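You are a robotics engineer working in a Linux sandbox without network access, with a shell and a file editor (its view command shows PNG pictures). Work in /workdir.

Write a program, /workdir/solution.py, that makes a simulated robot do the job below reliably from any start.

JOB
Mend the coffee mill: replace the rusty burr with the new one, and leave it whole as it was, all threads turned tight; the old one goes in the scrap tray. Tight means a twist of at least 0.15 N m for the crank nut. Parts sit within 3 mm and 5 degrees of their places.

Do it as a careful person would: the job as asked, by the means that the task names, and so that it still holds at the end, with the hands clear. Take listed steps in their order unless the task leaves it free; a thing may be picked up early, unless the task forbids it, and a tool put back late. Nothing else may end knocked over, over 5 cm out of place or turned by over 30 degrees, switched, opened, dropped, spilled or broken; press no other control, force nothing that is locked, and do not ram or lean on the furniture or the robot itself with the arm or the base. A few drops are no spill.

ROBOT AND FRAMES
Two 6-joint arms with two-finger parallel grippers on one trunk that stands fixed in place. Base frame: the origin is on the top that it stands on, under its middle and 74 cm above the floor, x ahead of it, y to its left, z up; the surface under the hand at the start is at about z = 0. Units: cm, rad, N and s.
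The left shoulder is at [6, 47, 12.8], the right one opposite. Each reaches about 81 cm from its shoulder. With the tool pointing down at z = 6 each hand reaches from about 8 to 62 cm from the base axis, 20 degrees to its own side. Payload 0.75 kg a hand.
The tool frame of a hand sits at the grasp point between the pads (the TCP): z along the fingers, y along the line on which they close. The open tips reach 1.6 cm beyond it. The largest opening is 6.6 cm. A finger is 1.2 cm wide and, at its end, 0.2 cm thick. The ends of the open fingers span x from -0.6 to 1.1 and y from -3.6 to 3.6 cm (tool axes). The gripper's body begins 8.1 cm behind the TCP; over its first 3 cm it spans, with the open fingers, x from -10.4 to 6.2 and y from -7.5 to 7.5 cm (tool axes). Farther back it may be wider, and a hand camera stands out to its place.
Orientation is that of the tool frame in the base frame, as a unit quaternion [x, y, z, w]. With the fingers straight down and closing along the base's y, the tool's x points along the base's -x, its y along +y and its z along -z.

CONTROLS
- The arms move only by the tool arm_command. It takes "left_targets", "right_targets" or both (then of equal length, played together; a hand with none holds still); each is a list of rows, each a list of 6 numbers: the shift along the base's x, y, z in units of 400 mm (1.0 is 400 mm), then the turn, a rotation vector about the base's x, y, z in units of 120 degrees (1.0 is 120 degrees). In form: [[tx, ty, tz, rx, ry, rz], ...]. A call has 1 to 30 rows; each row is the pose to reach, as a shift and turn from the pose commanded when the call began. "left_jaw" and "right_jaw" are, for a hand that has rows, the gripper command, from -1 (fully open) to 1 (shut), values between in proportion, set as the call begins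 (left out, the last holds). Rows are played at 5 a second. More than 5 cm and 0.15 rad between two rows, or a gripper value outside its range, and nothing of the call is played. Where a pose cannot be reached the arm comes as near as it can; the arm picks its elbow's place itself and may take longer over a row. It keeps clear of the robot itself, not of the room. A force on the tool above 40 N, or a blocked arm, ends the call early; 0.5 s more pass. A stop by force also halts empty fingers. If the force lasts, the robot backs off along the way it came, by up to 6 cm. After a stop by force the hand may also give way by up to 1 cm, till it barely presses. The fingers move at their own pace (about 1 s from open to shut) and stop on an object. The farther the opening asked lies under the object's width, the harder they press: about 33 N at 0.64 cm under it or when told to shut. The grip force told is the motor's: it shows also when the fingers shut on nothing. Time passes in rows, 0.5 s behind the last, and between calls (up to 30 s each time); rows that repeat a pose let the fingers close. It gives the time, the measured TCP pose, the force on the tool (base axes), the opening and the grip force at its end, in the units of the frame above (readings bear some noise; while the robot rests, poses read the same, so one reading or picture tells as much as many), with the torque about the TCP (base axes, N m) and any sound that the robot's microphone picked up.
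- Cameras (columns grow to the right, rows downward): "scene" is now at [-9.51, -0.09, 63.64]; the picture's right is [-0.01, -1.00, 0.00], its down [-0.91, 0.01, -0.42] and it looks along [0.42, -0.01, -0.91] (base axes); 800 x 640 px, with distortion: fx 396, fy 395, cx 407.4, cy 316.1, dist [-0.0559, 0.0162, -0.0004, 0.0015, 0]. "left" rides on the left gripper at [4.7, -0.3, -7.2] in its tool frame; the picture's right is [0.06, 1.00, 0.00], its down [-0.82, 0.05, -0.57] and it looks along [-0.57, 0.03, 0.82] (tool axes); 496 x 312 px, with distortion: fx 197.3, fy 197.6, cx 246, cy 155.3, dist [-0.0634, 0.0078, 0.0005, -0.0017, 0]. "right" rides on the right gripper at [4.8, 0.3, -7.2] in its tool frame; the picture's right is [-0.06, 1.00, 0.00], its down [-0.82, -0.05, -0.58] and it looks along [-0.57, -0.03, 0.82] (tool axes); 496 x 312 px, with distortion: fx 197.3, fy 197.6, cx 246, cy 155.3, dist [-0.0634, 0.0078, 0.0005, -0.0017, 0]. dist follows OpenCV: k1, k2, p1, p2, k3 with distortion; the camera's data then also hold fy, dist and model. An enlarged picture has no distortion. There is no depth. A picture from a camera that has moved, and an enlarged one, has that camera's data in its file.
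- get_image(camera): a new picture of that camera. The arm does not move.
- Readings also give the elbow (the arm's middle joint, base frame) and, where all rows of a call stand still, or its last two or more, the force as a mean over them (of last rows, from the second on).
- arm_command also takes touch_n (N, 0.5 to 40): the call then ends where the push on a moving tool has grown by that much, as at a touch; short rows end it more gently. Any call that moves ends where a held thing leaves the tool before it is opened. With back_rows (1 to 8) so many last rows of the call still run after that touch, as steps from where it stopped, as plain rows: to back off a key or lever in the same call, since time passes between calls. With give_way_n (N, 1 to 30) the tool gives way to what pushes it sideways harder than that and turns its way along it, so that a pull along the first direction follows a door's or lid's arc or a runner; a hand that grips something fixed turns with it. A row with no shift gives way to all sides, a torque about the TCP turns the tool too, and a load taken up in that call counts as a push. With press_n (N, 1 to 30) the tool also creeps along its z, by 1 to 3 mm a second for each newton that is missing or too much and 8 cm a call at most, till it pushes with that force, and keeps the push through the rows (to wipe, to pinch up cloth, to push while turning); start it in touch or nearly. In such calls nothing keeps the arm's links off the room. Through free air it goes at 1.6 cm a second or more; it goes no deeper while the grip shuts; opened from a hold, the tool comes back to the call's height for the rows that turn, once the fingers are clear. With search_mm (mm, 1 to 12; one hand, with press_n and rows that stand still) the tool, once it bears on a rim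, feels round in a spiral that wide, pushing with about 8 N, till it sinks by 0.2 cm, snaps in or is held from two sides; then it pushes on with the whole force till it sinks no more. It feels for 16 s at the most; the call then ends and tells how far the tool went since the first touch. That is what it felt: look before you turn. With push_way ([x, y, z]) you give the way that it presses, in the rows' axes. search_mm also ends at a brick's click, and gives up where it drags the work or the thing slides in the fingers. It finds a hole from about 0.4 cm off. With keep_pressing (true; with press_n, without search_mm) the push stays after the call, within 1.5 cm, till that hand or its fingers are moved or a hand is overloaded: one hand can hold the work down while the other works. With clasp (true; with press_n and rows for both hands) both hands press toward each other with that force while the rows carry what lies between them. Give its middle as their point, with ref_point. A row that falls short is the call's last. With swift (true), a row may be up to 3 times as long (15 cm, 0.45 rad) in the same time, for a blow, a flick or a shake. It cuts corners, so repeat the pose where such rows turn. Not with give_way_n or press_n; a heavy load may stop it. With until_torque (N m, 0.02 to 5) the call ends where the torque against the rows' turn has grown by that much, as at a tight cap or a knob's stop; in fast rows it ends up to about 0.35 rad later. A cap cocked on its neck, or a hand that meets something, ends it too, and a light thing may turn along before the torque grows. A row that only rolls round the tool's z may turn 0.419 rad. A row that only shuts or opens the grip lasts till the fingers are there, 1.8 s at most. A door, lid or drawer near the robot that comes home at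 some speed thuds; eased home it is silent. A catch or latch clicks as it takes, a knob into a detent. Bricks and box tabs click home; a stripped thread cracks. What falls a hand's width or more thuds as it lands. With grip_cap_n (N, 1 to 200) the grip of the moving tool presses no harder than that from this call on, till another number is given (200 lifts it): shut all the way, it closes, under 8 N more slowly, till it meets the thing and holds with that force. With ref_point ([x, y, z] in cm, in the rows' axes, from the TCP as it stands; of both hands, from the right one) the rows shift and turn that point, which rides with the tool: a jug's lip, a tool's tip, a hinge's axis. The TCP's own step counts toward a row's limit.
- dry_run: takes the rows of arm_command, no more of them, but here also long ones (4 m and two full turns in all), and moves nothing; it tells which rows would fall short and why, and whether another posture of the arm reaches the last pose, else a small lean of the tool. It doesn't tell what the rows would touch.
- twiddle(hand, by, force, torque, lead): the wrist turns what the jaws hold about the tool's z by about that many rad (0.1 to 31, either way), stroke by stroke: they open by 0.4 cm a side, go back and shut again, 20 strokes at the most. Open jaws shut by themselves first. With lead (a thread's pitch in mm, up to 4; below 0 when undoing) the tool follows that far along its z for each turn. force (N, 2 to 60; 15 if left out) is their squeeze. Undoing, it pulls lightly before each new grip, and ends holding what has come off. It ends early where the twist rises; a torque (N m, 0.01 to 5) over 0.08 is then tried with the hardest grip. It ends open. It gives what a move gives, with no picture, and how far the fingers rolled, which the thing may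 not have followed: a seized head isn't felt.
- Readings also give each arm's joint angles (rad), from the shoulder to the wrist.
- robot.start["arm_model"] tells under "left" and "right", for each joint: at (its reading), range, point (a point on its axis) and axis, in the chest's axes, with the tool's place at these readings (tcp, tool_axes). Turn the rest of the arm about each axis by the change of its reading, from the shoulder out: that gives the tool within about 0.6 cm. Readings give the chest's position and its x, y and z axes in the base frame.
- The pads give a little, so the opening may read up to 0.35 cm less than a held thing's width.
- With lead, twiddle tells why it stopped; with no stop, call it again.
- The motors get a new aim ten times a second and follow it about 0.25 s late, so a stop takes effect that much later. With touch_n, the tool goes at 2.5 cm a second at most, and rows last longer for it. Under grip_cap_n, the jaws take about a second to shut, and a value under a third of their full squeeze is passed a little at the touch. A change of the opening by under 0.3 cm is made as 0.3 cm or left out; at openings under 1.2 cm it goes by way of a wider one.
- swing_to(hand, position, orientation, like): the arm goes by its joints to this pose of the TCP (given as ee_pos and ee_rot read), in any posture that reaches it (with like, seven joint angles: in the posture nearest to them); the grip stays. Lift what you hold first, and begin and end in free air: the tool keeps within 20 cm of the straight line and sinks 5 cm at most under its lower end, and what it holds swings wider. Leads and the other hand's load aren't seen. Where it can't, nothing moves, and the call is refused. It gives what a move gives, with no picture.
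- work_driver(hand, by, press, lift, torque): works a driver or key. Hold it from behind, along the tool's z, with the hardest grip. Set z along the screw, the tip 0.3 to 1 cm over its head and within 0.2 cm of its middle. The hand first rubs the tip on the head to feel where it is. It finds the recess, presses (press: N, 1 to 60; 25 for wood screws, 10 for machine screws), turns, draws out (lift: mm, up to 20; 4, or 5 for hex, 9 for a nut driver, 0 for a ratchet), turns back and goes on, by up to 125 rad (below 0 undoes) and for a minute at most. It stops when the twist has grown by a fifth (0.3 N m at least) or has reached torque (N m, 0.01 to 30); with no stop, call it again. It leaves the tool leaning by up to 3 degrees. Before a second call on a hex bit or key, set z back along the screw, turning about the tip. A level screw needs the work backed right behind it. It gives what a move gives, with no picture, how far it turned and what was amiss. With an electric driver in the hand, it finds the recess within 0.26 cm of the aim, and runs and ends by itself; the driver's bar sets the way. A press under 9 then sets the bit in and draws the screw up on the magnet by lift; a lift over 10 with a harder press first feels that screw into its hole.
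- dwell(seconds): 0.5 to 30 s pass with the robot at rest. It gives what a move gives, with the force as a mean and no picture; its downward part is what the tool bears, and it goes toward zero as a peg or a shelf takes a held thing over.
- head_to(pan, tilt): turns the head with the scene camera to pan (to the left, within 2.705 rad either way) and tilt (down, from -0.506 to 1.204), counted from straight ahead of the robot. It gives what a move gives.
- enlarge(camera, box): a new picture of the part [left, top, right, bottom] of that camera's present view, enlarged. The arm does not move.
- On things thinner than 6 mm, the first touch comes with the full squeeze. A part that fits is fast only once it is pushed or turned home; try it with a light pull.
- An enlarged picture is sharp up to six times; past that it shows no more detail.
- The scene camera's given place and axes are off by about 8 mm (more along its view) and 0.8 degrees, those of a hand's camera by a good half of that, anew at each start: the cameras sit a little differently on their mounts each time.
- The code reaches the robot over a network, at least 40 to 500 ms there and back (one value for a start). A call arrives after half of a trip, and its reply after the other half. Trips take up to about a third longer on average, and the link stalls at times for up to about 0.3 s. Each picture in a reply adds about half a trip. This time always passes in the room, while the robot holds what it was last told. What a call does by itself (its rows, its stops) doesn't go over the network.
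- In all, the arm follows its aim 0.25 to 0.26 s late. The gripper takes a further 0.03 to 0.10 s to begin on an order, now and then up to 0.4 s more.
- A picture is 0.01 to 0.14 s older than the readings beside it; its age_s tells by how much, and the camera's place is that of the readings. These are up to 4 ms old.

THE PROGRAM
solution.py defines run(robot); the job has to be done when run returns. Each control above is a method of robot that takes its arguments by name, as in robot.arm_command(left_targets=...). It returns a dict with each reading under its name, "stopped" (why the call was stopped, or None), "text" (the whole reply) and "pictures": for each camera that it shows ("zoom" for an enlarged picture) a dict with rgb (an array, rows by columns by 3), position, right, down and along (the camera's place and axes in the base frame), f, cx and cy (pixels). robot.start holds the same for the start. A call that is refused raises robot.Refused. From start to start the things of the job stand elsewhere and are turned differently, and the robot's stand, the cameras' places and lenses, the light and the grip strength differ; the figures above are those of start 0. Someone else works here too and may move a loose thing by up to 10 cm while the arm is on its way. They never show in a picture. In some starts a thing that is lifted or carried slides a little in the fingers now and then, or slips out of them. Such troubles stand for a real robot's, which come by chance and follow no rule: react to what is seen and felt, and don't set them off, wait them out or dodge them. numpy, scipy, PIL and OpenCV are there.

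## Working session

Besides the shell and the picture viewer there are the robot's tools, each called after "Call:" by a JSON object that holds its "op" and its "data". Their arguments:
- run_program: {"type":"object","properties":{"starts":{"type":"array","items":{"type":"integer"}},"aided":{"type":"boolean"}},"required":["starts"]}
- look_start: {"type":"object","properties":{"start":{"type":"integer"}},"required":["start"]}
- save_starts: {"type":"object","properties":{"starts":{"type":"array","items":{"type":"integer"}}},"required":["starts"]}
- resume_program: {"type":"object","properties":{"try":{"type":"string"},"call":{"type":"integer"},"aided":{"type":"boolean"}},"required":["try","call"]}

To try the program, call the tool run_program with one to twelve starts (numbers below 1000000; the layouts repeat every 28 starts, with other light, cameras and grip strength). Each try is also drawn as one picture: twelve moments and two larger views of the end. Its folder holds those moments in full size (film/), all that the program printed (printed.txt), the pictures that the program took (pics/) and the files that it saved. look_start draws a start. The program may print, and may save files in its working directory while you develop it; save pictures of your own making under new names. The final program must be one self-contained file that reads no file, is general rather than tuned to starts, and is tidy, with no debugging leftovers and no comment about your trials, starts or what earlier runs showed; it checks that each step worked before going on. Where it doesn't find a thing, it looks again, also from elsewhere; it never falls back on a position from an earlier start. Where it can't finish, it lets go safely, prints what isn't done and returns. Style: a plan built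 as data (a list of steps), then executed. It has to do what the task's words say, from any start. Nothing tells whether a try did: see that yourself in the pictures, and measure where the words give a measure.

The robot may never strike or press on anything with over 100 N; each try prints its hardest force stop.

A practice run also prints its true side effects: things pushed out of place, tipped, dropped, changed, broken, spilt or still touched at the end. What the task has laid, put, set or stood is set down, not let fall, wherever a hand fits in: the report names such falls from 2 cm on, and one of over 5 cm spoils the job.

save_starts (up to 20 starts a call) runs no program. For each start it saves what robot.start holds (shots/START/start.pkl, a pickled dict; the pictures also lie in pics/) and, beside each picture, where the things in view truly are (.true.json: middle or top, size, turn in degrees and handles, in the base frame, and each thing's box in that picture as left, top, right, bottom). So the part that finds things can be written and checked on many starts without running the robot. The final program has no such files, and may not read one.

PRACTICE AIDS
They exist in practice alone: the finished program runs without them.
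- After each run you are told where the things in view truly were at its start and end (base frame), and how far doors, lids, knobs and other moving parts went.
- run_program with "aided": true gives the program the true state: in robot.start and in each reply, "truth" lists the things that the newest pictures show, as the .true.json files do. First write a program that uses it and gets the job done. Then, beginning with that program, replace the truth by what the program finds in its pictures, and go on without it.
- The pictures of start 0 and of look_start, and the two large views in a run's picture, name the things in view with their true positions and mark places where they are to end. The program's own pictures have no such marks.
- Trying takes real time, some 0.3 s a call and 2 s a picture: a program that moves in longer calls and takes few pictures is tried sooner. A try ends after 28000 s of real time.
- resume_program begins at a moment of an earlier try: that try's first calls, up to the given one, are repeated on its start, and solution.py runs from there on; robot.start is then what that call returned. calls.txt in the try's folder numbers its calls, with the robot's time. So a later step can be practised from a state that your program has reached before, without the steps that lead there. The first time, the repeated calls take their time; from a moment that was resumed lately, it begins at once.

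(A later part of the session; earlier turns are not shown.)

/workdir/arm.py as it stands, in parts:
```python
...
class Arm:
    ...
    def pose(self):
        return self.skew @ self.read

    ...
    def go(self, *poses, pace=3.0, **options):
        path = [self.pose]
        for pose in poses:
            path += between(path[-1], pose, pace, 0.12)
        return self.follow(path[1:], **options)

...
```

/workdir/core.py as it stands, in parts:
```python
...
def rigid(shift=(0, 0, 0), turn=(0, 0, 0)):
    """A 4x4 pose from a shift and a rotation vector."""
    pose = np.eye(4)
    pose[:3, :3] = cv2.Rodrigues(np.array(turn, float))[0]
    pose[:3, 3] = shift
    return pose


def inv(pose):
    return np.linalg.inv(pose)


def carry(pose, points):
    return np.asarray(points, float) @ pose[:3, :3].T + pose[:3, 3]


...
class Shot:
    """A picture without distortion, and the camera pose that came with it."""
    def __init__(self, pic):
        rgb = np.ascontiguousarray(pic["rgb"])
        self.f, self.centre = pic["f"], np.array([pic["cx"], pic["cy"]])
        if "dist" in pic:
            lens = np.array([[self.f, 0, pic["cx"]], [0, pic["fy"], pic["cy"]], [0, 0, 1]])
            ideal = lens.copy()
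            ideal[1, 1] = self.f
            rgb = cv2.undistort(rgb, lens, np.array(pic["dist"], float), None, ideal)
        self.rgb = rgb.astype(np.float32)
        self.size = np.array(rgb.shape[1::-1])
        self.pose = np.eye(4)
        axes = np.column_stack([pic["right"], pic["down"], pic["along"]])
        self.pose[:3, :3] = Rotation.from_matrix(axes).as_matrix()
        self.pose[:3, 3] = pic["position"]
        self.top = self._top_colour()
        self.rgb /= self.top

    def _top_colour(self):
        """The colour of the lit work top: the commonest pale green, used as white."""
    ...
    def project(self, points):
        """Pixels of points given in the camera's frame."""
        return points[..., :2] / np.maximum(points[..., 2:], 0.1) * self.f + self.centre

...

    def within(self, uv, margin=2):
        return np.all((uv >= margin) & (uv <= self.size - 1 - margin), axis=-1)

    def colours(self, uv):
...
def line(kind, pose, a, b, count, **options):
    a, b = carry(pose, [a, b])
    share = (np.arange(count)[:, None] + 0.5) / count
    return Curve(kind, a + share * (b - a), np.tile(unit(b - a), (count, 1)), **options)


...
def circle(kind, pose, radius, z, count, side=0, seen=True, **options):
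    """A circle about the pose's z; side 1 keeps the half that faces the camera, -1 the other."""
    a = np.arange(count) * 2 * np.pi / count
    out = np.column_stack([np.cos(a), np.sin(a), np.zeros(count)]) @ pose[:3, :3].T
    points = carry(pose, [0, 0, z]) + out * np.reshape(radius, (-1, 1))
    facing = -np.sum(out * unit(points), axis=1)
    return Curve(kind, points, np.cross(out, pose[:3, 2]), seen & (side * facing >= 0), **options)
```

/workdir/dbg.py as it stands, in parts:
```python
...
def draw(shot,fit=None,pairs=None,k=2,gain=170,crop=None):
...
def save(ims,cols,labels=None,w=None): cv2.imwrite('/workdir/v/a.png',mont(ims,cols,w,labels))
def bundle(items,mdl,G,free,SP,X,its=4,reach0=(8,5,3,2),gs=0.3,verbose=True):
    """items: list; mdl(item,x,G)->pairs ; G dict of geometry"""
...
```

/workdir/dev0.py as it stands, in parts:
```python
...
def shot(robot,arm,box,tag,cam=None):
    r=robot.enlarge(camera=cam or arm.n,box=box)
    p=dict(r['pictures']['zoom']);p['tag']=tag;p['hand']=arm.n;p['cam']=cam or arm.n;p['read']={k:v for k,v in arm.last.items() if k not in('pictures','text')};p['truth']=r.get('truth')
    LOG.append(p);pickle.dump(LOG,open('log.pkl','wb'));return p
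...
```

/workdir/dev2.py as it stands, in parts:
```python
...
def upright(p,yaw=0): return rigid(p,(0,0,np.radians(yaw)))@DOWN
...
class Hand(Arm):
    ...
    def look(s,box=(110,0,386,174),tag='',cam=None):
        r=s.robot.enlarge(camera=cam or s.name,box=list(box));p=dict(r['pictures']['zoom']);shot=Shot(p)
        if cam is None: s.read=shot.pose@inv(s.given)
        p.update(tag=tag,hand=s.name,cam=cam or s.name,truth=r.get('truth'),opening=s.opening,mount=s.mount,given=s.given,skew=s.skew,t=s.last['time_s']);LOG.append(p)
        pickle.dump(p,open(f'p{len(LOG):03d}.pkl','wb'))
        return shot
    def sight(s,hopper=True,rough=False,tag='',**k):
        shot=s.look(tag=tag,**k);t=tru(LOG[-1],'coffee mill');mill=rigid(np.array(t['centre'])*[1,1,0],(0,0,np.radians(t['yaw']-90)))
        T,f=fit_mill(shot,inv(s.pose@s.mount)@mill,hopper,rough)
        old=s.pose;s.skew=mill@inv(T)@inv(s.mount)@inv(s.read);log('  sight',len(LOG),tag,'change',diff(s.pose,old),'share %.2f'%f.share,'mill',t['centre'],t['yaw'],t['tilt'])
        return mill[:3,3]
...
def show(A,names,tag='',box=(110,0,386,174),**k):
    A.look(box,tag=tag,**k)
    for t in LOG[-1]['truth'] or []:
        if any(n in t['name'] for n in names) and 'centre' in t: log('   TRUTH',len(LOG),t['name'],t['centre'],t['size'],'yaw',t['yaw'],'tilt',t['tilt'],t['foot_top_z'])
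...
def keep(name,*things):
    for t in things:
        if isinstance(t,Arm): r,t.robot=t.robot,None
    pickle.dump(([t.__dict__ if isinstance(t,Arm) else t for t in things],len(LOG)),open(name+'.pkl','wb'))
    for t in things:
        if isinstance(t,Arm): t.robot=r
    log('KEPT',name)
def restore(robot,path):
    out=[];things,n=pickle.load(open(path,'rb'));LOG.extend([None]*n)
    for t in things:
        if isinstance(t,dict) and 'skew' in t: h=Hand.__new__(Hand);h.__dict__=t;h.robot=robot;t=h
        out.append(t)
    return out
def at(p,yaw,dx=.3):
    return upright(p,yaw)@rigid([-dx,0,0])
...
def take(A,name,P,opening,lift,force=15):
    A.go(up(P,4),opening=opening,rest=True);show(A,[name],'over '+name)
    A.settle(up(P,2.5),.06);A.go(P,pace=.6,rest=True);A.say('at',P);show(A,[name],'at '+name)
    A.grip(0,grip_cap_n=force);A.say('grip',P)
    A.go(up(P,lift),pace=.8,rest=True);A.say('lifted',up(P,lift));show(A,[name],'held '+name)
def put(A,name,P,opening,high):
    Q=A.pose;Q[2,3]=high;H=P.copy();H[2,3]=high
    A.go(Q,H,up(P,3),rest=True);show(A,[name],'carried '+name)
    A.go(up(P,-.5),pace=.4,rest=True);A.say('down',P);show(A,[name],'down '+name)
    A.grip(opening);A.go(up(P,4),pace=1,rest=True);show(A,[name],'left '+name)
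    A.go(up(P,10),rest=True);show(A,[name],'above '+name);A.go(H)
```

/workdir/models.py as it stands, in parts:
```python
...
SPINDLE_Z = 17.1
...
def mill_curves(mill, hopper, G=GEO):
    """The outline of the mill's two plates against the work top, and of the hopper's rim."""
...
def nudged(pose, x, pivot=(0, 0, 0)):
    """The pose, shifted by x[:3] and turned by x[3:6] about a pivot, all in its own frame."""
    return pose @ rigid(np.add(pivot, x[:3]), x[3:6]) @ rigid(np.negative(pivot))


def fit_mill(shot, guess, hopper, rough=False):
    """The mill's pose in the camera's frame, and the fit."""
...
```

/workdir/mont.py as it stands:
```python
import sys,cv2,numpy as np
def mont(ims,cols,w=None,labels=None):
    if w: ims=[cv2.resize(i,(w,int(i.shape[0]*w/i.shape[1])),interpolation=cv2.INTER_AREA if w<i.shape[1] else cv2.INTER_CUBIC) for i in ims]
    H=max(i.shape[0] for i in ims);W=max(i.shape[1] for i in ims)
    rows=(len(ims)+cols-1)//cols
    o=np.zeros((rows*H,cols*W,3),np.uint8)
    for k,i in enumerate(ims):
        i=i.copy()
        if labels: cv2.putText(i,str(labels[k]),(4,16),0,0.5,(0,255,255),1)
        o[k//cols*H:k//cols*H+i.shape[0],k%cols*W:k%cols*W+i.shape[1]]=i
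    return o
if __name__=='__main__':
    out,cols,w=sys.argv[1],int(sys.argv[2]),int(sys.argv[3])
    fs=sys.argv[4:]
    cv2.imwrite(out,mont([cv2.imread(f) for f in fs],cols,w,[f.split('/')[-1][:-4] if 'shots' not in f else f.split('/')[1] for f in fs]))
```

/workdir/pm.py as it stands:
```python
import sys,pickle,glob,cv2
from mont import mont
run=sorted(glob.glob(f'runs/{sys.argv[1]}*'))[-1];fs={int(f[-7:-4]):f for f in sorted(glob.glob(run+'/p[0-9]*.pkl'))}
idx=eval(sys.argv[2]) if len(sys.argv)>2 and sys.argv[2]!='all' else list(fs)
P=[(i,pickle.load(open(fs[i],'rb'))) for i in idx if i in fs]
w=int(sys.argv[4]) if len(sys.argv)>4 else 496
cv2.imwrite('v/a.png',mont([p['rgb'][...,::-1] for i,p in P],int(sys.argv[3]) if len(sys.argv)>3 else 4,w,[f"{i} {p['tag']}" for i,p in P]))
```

View /workdir/v/a.png

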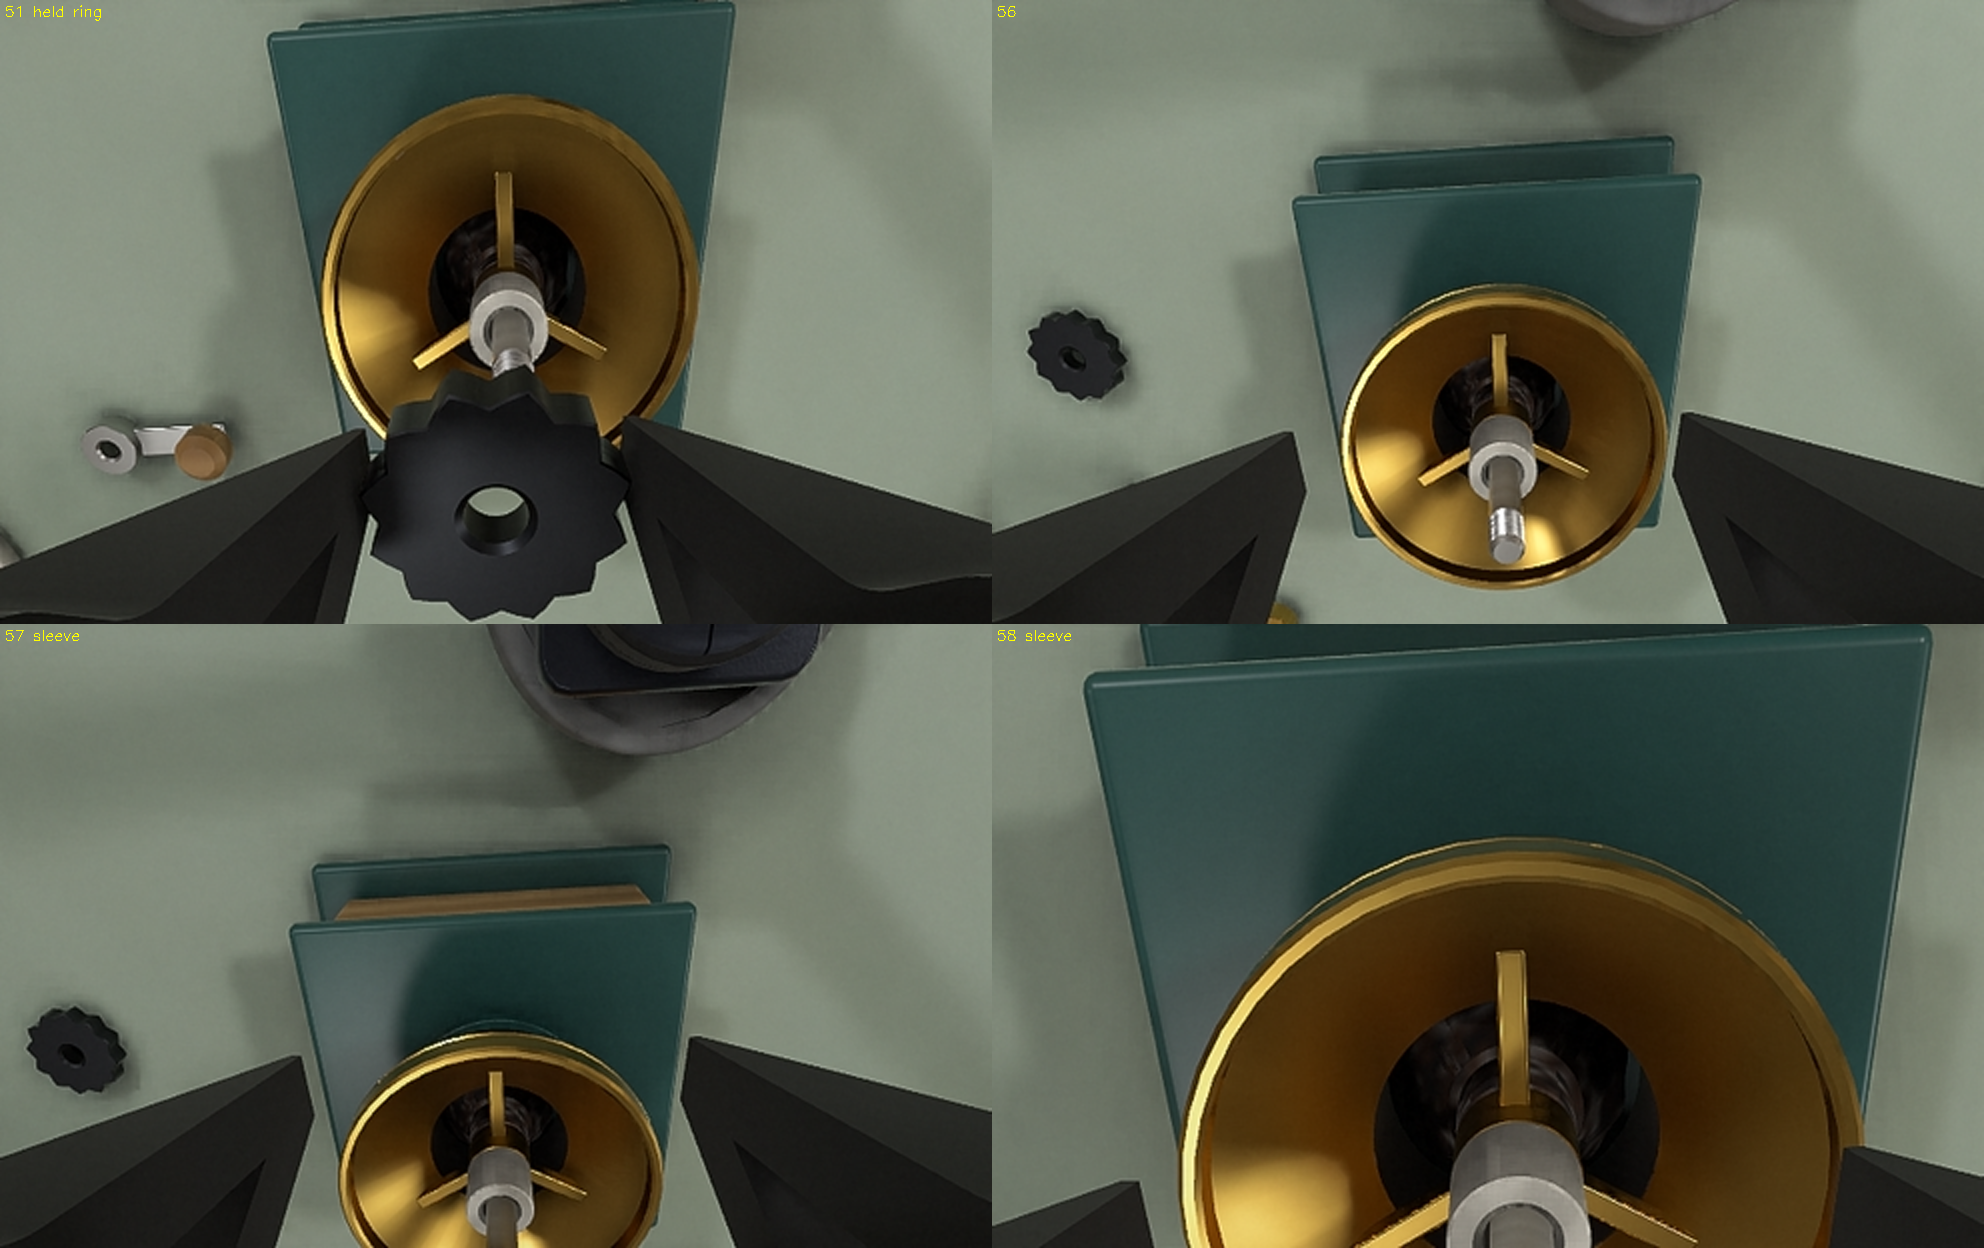

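```bash
cd /workdir && sed -i 's/skew=s.skew,t=/skew=s.skew,angles=s.angles,model=s.model,t=/' dev2.py && cat core.py models.py arm.py dev2.py - > solution.py <<'EOF'
def run(robot):
    m,A,B=restore(robot,'/workdir/runs/017_start0/s2.pkl')
    take(A,'sleeve',at(m+[0,0,13.65],0),3.4,7);put(A,'sleeve',at([10,-21,1.95],0),3.4,23)
    A.go(upright(m+[-3.5,0,22]),rest=True);A.sight(True,True)
    take(A,'hopper',at(m+[0,0,12.55],0,.2),2.9,11,20);put(A,'hopper',at([29,-6,5.25],0,.2),2.9,24)
    A.go(upright(m+[-3.5,0,22]),rest=True);A.sight(False,True)
    A.go(upright(m+[-6,0,21]),rest=True);show(A,['rusty'],'burr')
    A.go(upright(m+[0,0,21]),rest=True);A.sight(False)
    take(A,'rusty',at(m+[0,0,11.05],0),3.4,11);put(A,'rusty',at([22,-16,3.75],0),3.4,23)
    for d,y in (([-3.5,0,22],0),([-6,0,20],0),([0,0,22],0),([2,0,21],0),([0,0,15],0),([0,-3,22],90),([-2,2,22],-45),([3,0,22],180),([0,-3,22],90)):
        A.go(upright(m+d,y),rest=True);A.sight(False,True)
    keep('s3',m,A,B)
EOF
```

```text
(no output)
```

Call:
{"op": "resume_program", "data": {"try": "017_start0", "call": 193, "aided": true}}

```text
start 0: the program ran to its end; ended at 445 s after 84 calls; force stops 0; side effects: none; picture: runs/018_start0/film.png
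truly, at the start (base frame, cm): coffee mill middle [14.5, -5.0, 8.6], turned 90.0 degrees; new burr middle [22.8, -38.3, 1.9], turned 80.0 degrees; bean hopper middle [14.5, -5.0, 10.1], turned 90.0 degrees; setting ring middle [14.5, -5.0, 14.0], turned 90.0 degrees; mill crank middle [14.5, -2.8, 16.0], turned 90.0 degrees; crank nut middle [14.5, -5.0, 16.7], turned 90.0 degrees; rusty burr middle [14.5, -5.0, 8.8], turned 90.0 degrees; scrap tray top [25.3, 27.7, 0.4], turned 75.0 degrees; scrap tray middle [25.3, 27.7, 1.3], turned 75.0 degrees; spares tray middle [25.5, -38.5, 0.8], turned 99.0 degrees
truly, at the end (base frame, cm): coffee mill middle [14.5, -5.0, 8.6], turned 90.0 degrees; new burr middle [22.8, -38.3, 1.9], turned 80.0 degrees; bean hopper middle [28.9, -7.0, 2.8], turned 91.0 degrees; spacer sleeve middle [8.8, -21.1, 0.9], turned 91.0 degrees; setting ring middle [14.8, -23.4, 0.5], turned 97.0 degrees; mill crank middle [22.7, -21.3, 1.5], turned 87.0 degrees; crank nut middle [30.2, -18.2, 0.9], turned -156.0 degrees; rusty burr middle [21.1, -16.6, 1.5], turned 90.0 degrees; scrap tray top [25.3, 27.7, 0.4], turned 75.0 degrees; scrap tray middle [25.3, 27.7, 1.3], turned 75.0 degrees; coffee mill leaflet middle [-24.7, -13.0, 13.3], turned 88.0 degrees; spares tray middle [25.5, -38.5, 0.8], turned 99.0 degrees
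```

```bash
cd /workdir && cat runs/018*/log.txt | cut -c1-150; python pm.py 018 all 6 330
```

```text
   TRUTH 59 spacer sleeve [14.5, -5.0, 12.6] [1.8, 1.8, 1.8] yaw 90.0 tilt 0 [11.7, 13.5]
at r t=334.5 p=[14.8  -5.05 13.67] err=[ 0.   -0.05  0.02 -0.02 -0.04  0.08] F=[1.6 6.8 1.3] Tz=0.02 o=3.28 g=0.1 
   TRUTH 60 spacer sleeve [14.5, -5.0, 12.6] [1.8, 1.8, 1.8] yaw 90.0 tilt 0 [11.7, 13.5]
grip r t=336.6 p=[14.71 -4.82 13.65] err=[-0.09  0.18 -0.    0.55 -0.14  0.21] F=[ 1.4  8.7 -0.4] Tz=-0.01 o=1.74 g=12.6 
lifted r t=339.4 p=[14.75 -5.14 20.83] err=[-0.05 -0.14  0.18 -0.02  0.08  0.08] F=[ 1.3 -1.5 -0.6] Tz=0.0 o=1.74 g=12.2 
   TRUTH 61 spacer sleeve [14.8, -5.3, 19.8] [1.8, 1.8, 1.8] yaw 90.0 tilt 0 [18.9, 20.7]
   TRUTH 62 spacer sleeve [9.0, -21.0, 4.7] [1.8, 1.8, 1.8] yaw 91.0 tilt 0 [3.8, 5.6]
down r t=346.9 p=[ 10.33 -20.97   1.58] err=[ 0.03  0.03 -0.37  0.33 -0.26  0.09] F=[-1.   0.3 -1.7] Tz=0.01 o=1.74 g=11.9 
   TRUTH 63 spacer sleeve [8.8, -21.1, 0.9] [1.8, 1.8, 1.8] yaw 91.0 tilt 1 [0.0, 1.8]
   TRUTH 64 spacer sleeve [8.8, -21.1, 0.9] [1.8, 1.8, 1.8] yaw 91.0 tilt 0 [0.0, 1.8]
   TRUTH 65 spacer sleeve [8.8, -21.1, 0.9] [1.8, 1.8, 1.8] yaw 91.0 tilt 0 [0.0, 1.8]
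  sight 66  change [ 0.03  0.14 -0.01 -0.51  0.08 -0.05] share 0.72 mill [14.5, -5.0, 8.6] 90.0 0
   TRUTH 67 bean hopper [14.5, -5.1, 10.1] [8.8, 8.8, 5.6] yaw 90.0 tilt 0 [7.3, 12.9]
at r t=363.1 p=[14.76 -4.96 12.58] err=[ 0.06  0.04  0.03  0.05 -0.17  0.04] F=[2.8 7.8 2.4] Tz=0.01 o=3.04 g=0.0 
   TRUTH 68 bean hopper [14.5, -5.1, 10.1] [8.8, 8.8, 5.6] yaw 90.0 tilt 0 [7.3, 12.9]
grip r t=365.0 p=[14.71 -4.77 12.56] err=[ 0.01  0.23  0.01  0.74 -0.15  0.05] F=[ 2.2  9.7 -0.6] Tz=0.02 o=1.76 g=19.2 
lifted r t=368.9 p=[14.66 -5.14 23.65] err=[-0.04 -0.14  0.1   0.05 -0.05  0.04] F=[ 0.  -0.9 -0.4] Tz=0.01 o=1.76 g=19.4 
   TRUTH 69 bean hopper [14.8, -5.5, 21.2] [8.8, 8.8, 5.6] yaw 89.0 tilt 0 [18.4, 24.0]
   TRUTH 70 bean hopper [28.9, -7.3, 5.2] [8.8, 8.8, 5.6] yaw 90.0 tilt 1 [2.3, 8.1]
down r t=375.7 p=[29.44 -5.87  5.41] err=[ 0.24  0.13  0.16  0.63 -0.38 -0.18] F=[5.5 8.5 8.4] Tz=-0.09 o=1.76 g=19.5 
   TRUTH 71 bean hopper [28.9, -7.0, 2.8] [8.8, 8.8, 5.6] yaw 91.0 tilt 0 [0.0, 5.6]
   TRUTH 72 bean hopper [28.9, -7.0, 2.8] [8.8, 8.8, 5.6] yaw 91.0 tilt 0 [0.0, 5.6]
   TRUTH 73 bean hopper [28.9, -7.0, 2.8] [8.8, 8.8, 5.6] yaw 91.0 tilt 0 [0.0, 5.6]
  sight 74  change [-0.02 -0.21  0.08  0.75 -0.04  0.06] share 0.67 mill [14.5, -5.0, 8.6] 90.0 0
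   TRUTH 75 rusty burr [14.5, -5.1, 8.8] [3.8, 3.8, 3.0] yaw 90.0 tilt 0 [7.3, 10.3]
  sight 76  change [ 0.03 -0.26 -0.17 -0.    0.01  0.02] share 0.74 mill [14.5, -5.0, 8.6] 90.0 0
   TRUTH 77 rusty burr [14.5, -5.1, 8.8] [3.8, 3.8, 3.0] yaw 90.0 tilt 0 [7.3, 10.3]
at r t=395.1 p=[14.89 -4.96 11.22] err=[ 0.09  0.04  0.17 -0.01 -0.11 -0.13] F=[1.5 3.9 2. ] Tz=0.03 o=3.37 g=0.0 
   TRUTH 78 rusty burr [14.5, -5.1, 8.8] [3.8, 3.8, 3.0] yaw 90.0 tilt 0 [7.3, 10.3]
grip r t=397.4 p=[14.87 -4.96 11.22] err=[ 0.07  0.04  0.17 -0.01 -0.11 -0.01] F=[1.2 4.  0.4] Tz=-0.01 o=1.76 g=12.6 
lifted r t=401.3 p=[14.7  -5.17 22.15] err=[-0.1  -0.17  0.1  -0.01  0.    0.22] F=[0.7 6.4 1.9] Tz=-0.04 o=1.76 g=12.4 
   TRUTH 79 rusty burr [14.7, -5.0, 19.7] [3.8, 3.8, 3.0] yaw 90.0 tilt 0 [18.2, 21.2]
   TRUTH 80 rusty burr [21.3, -16.4, 4.4] [3.8, 3.8, 3.0] yaw 90.0 tilt 1 [2.8, 5.9]
down r t=408.1 p=[ 22.29 -16.04   3.68] err=[-0.01 -0.04 -0.07  0.57 -0.33  0.11] F=[-2.5 -3.5  1.4] Tz=0.01 o=1.76 g=12.4 
   TRUTH 81 rusty burr [21.1, -16.6, 1.5] [3.8, 3.8, 3.0] yaw 90.0 tilt 0 [0.0, 3.0]
   TRUTH 82 rusty burr [21.1, -16.6, 1.5] [3.8, 3.8, 3.0] yaw 90.0 tilt 0 [0.0, 3.0]
   TRUTH 83 rusty burr [21.1, -16.6, 1.5] [3.8, 3.8, 3.0] yaw 90.0 tilt 0 [0.0, 3.0]
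  sight 84  change [ 0.01  0.24  0.14  0.07  0.03 -0.02] share 0.68 mill [14.5, -5.0, 8.6] 90.0 0
  sight 85  change [-0.11  0.    0.13  0.55  0.11  0.18] share 0.57 mill [14.5, -5.0, 8.6] 90.0 0
  sight 86  change [ 0.15 -0.16 -0.28 -0.95 -0.02 -0.19] share 0.81 mill [14.5, -5.0, 8.6] 90.0 0
  sight 87  change [-0.06 -0.08 -0.02 -0.23 -0.25  0.05] share 0.87 mill [14.5, -5.0, 8.6] 90.0 0
  sight 88  change [-0.16  0.1   0.02  0.04  0.19  0.35] share 0.66 mill [14.5, -5.0, 8.6] 90.0 0
  sight 89  change [-0.04 -0.1   0.09 -0.23 -0.31 -0.33] share 0.64 mill [14.5, -5.0, 8.6] 90.0 0
  sight 90  change [ 0.37  0.33 -0.    0.09  0.17 -0.24] share 0.73 mill [14.5, -5.0, 8.6] 90.0 0
  sight 91  change [ 0.02  0.04 -0.04 -0.67 -0.16  0.05] share 0.67 mill [14.5, -5.0, 8.6] 90.0 0
  sight 92  change [ 0.14  0.3   0.09 -0.29  0.45 -0.31] share 0.34 mill [14.5, -5.0, 8.6] 90.0 0
KEPT s3
```

View /workdir/v/a.png

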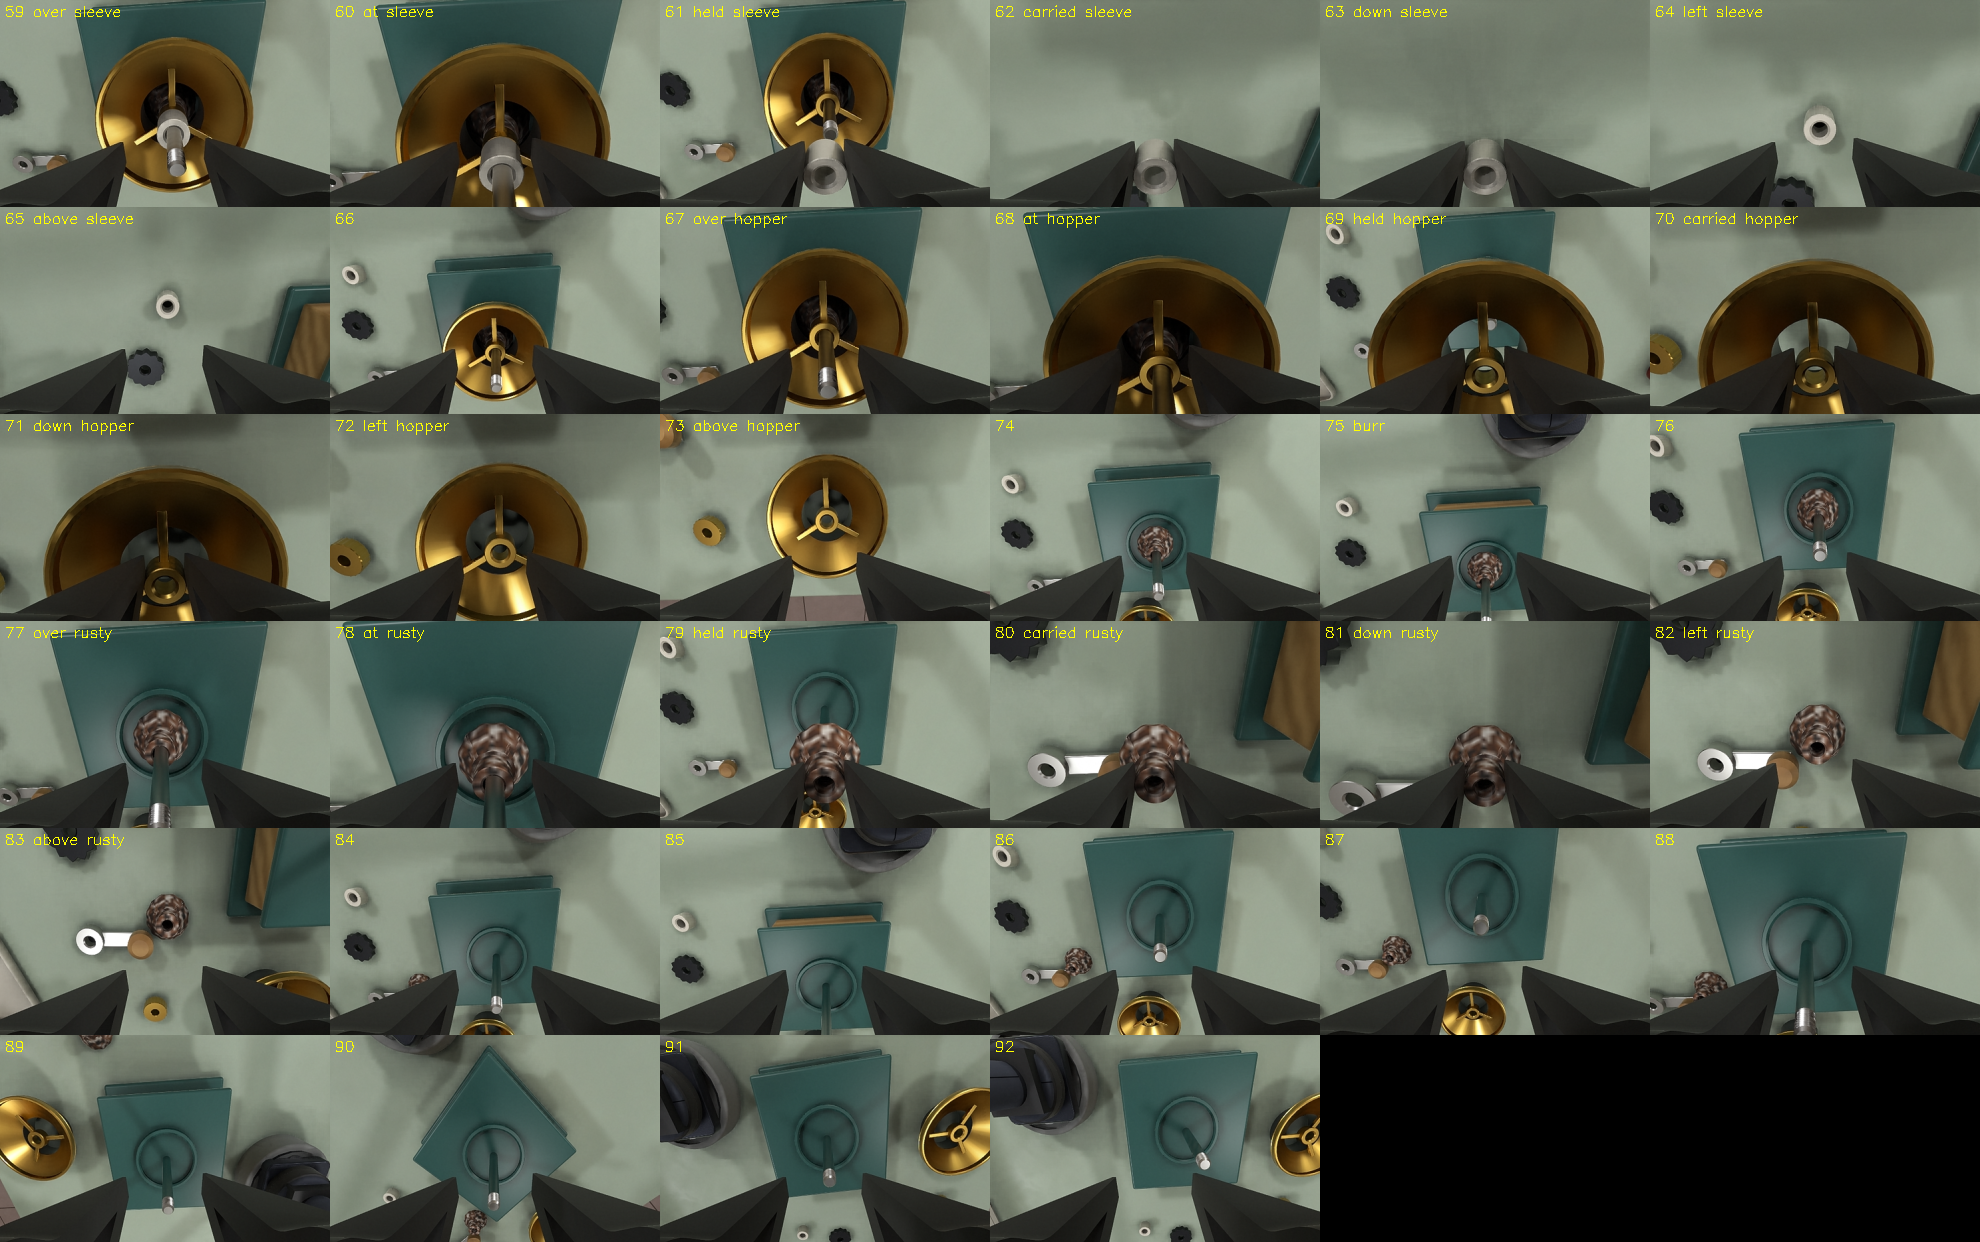

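```bash
cd /workdir && cat > lib.py <<'EOF'
import glob,pickle,os,sys
exec(open('/workdir/core.py').read());exec(open('/workdir/models.py').read());exec(open('/workdir/arm.py').read())
from dbg import draw,save,tru,bundle
from mont import mont
np.set_printoptions(precision=2,suppress=True,linewidth=170)
def pics(*runs):
    out={}
    for r in runs:
        for f in sorted(glob.glob(f'/workdir/runs/{r}*/p[0-9]*.pkl')): out[int(f[-7:-4])]=pickle.load(open(f,'rb'))
    return out
def camera(p): return p['skew']@Shot(p).pose@inv(p['given'])@p['mount']
def crop(p,uv,r=40,k=5): return cv2.resize(cv2.getRectSubPix(p['rgb'][...,::-1].copy(),(2*r,2*r),(float(round(uv[0])+.5),float(round(uv[1])+.5))),None,fx=k,fy=k,interpolation=cv2.INTER_CUBIC)
EOF
python - <<'EOF'
from lib import *
P=pics('016_start0','017','018');ims=[];lb=[]
for i in (33,38,40,48,49,56,59,66,67,69,74,76,84,86,87,89,90,91):
    p=P[i];s=Shot(p);uv=s.project(carry(inv(camera(p)),[14.5,-5,16.8]));ims.append(crop(p,uv,30,5));lb.append(i)
save(ims,6,lb)
EOF
```

```text
(no output)
```

View /workdir/v/a.png

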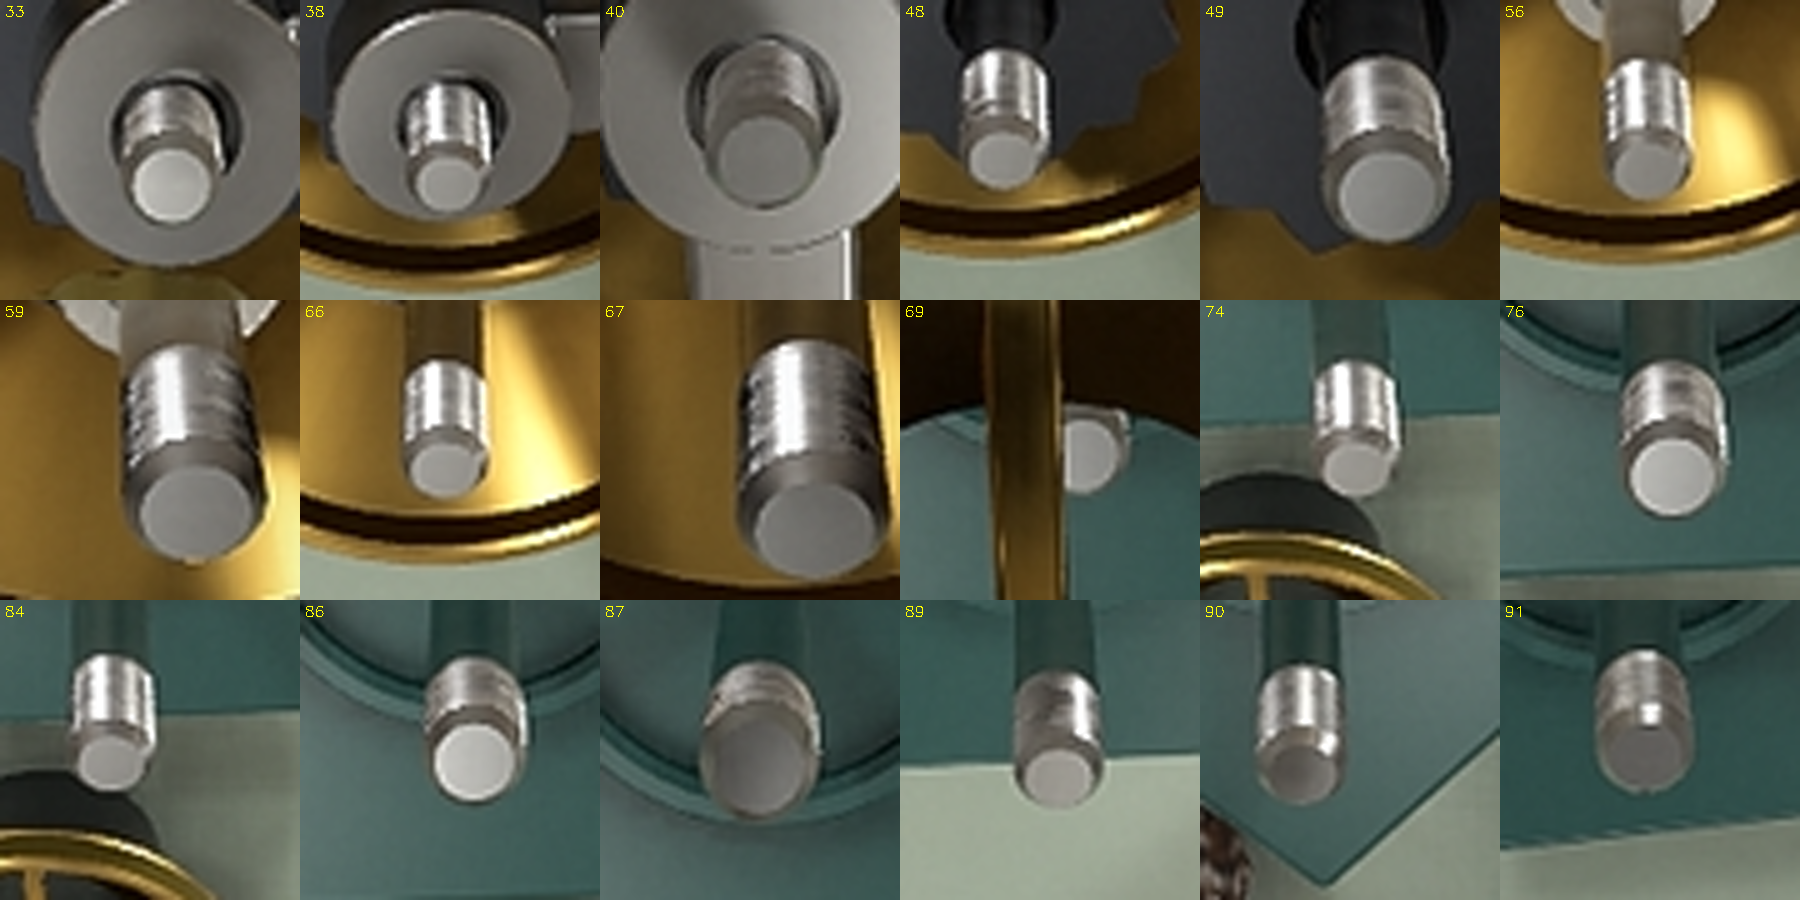

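```bash
cd /workdir && python - <<'EOF'
s=open('core.py').read()
s=s.replace('''        self.top = self._top_colour()
        self.rgb /= self.top
''','''        self.top = self._top_colour()
        self.rgb /= self.top
        self.clear = np.ones(rgb.shape[:2], np.uint8)
''')
s=s.replace('''    def within(self, uv, margin=2):
        return np.all((uv >= margin) & (uv <= self.size - 1 - margin), axis=-1)
''','''    def cover(self, points):
        """Marks what lies behind the hull of these points as hidden."""
        hull = cv2.convexHull(np.int32(np.round(self.project(points))))
        cv2.fillConvexPoly(self.clear, hull, 0)
        cv2.polylines(self.clear, [hull], True, 0, 7)

    def within(self, uv):
        inside = np.all((uv >= 2) & (uv <= self.size - 3), axis=-1)
        at = np.clip(np.round(uv), 0, self.size - 1).astype(int)
        return inside & (self.clear[at[..., 1], at[..., 0]] > 0)
''')
s+='''

def flanks(kind, pose, radius, low, high, count, **options):
    """The two straight outlines of a cylinder about the pose's z."""
    eye = inv(pose)[:3, 3]
    middle, half = np.arctan2(eye[1], eye[0]), np.arccos(min(radius / (np.hypot(*eye[:2]) + 1e-9), 1))
    a, b = (radius * np.array([np.cos(t), np.sin(t)]) for t in (middle - half, middle + half))
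    options["seen"] = half > 0.5
    return [line(kind, pose, (*a, low), (*a, high), count, **options),
            line(kind, pose, (*b, high), (*b, low), count, **options)]
'''
open('core.py','w').write(s)
s=open('models.py').read()
s+='''

def cover_fingers(shot, tool, opening):
    finger = np.array([(0.88, 0, 1.55), (0.92, 0.27, 1.37), (1.8, 2.2, -3), (-0.09, 0, 1.53), (-1.74, 0.45, -3), (-1.74, 2.5, -3)])
    for side in (1, -1):
        shot.cover(carry(tool, (finger + (0, opening / 2, 0)) * (1, side, 1)))
'''
open('models.py','w').write(s)
EOF
cat > t5.py <<'EOF'
from lib import *
P=pics('016_start0','017','018')
G=dict(w=6.0,rb=.15,z0=6.6,wb=6.6,zb=.8,r=4.38,zl=12.2,zt=12.9,rr=.08,tr=.3,tc=16.95,sr=.4,tl=15.85,nr=1.27,nh=.42)
def tip(mill,G,base=True):
    c=[circle('any',mill,G['tr'],SPINDLE_Z,24),circle('any',mill,G['sr'],G['tc'],24,-1)]
    if base: c+=[circle('down',mill,G['sr'],G['tl'],24,1)]+flanks('any',mill,G['sr'],G['tl'],G['tc'],8)
    return c
def mdl(S,x,G):
    s,T,i=S;T=nudged(T,x,(0,0,12));c=mill_curves(T,i<69,G)
    if i<=3: c+=[circle('any',T,G['nr'],17.6,48,-1),circle('any',T,G['nh'],17.6,24)]
    else: c+=tip(T,G,i>=48)
    return [(s,k) for k in c]
items=[]
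for i in (1,2,3,33,38,39,40,48,49,56,59,66,67,74,76,77,84,86,87,88,89,90,91,92):
    p=P[i];s=Shot(p);cover_fingers(s,inv(p['mount']),p['opening']);T=inv(camera(p))@rigid([14.5,-5,0])
    T,f=fit_mill(s,T,i<69,True);items.append((s,T,i))
SP=[1]*3+[.05]*3
G,F=bundle(items,mdl,G,['w','rb','z0','wb','zb','r','zl','tr','tc','sr','tl','nr','nh'],SP,[np.zeros(6)]*len(items),its=6,reach0=(6,4,3,2))
print([round(f.share,2) for f in F])
pickle.dump((G,[(i,nudged(T,f.x,(0,0,12))) for (s,T,i),f in zip(items,F)]),open('cal1.pkl','wb'))
save([draw(S[0],f,k=2) for S,f in zip(items,F) if S[2] in (2,56,84,90)],2)
EOF
python t5.py
```

```text
{'w': (5.931, 0.019), 'rb': (0.202, 0.046), 'z0': (6.574, 0.098), 'wb': (6.537, 0.022), 'zb': (1.108, 0.05), 'r': (4.323, 0.012), 'zl': (12.14, 0.037), 'tr': (0.295, 0.002), 'tc': (16.937, 0.008), 'sr': (0.391, 0.002), 'tl': (15.87, 0.009), 'nr': (1.22, 0.007), 'nh': (0.427, 0.005)} share 0.84 rms 0.28
[np.float64(0.82), np.float64(0.8), np.float64(0.84), np.float64(0.77), np.float64(0.91), np.float64(0.84), np.float64(0.82), np.float64(0.89), np.float64(0.88), np.float64(0.89), np.float64(0.89), np.float64(0.87), np.float64(0.75), np.float64(0.86), np.float64(0.87), np.float64(0.84), np.float64(0.84), np.float64(0.87), np.float64(0.84), np.float64(0.82), np.float64(0.8), np.float64(0.84), np.float64(0.79), np.float64(0.78)]
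```

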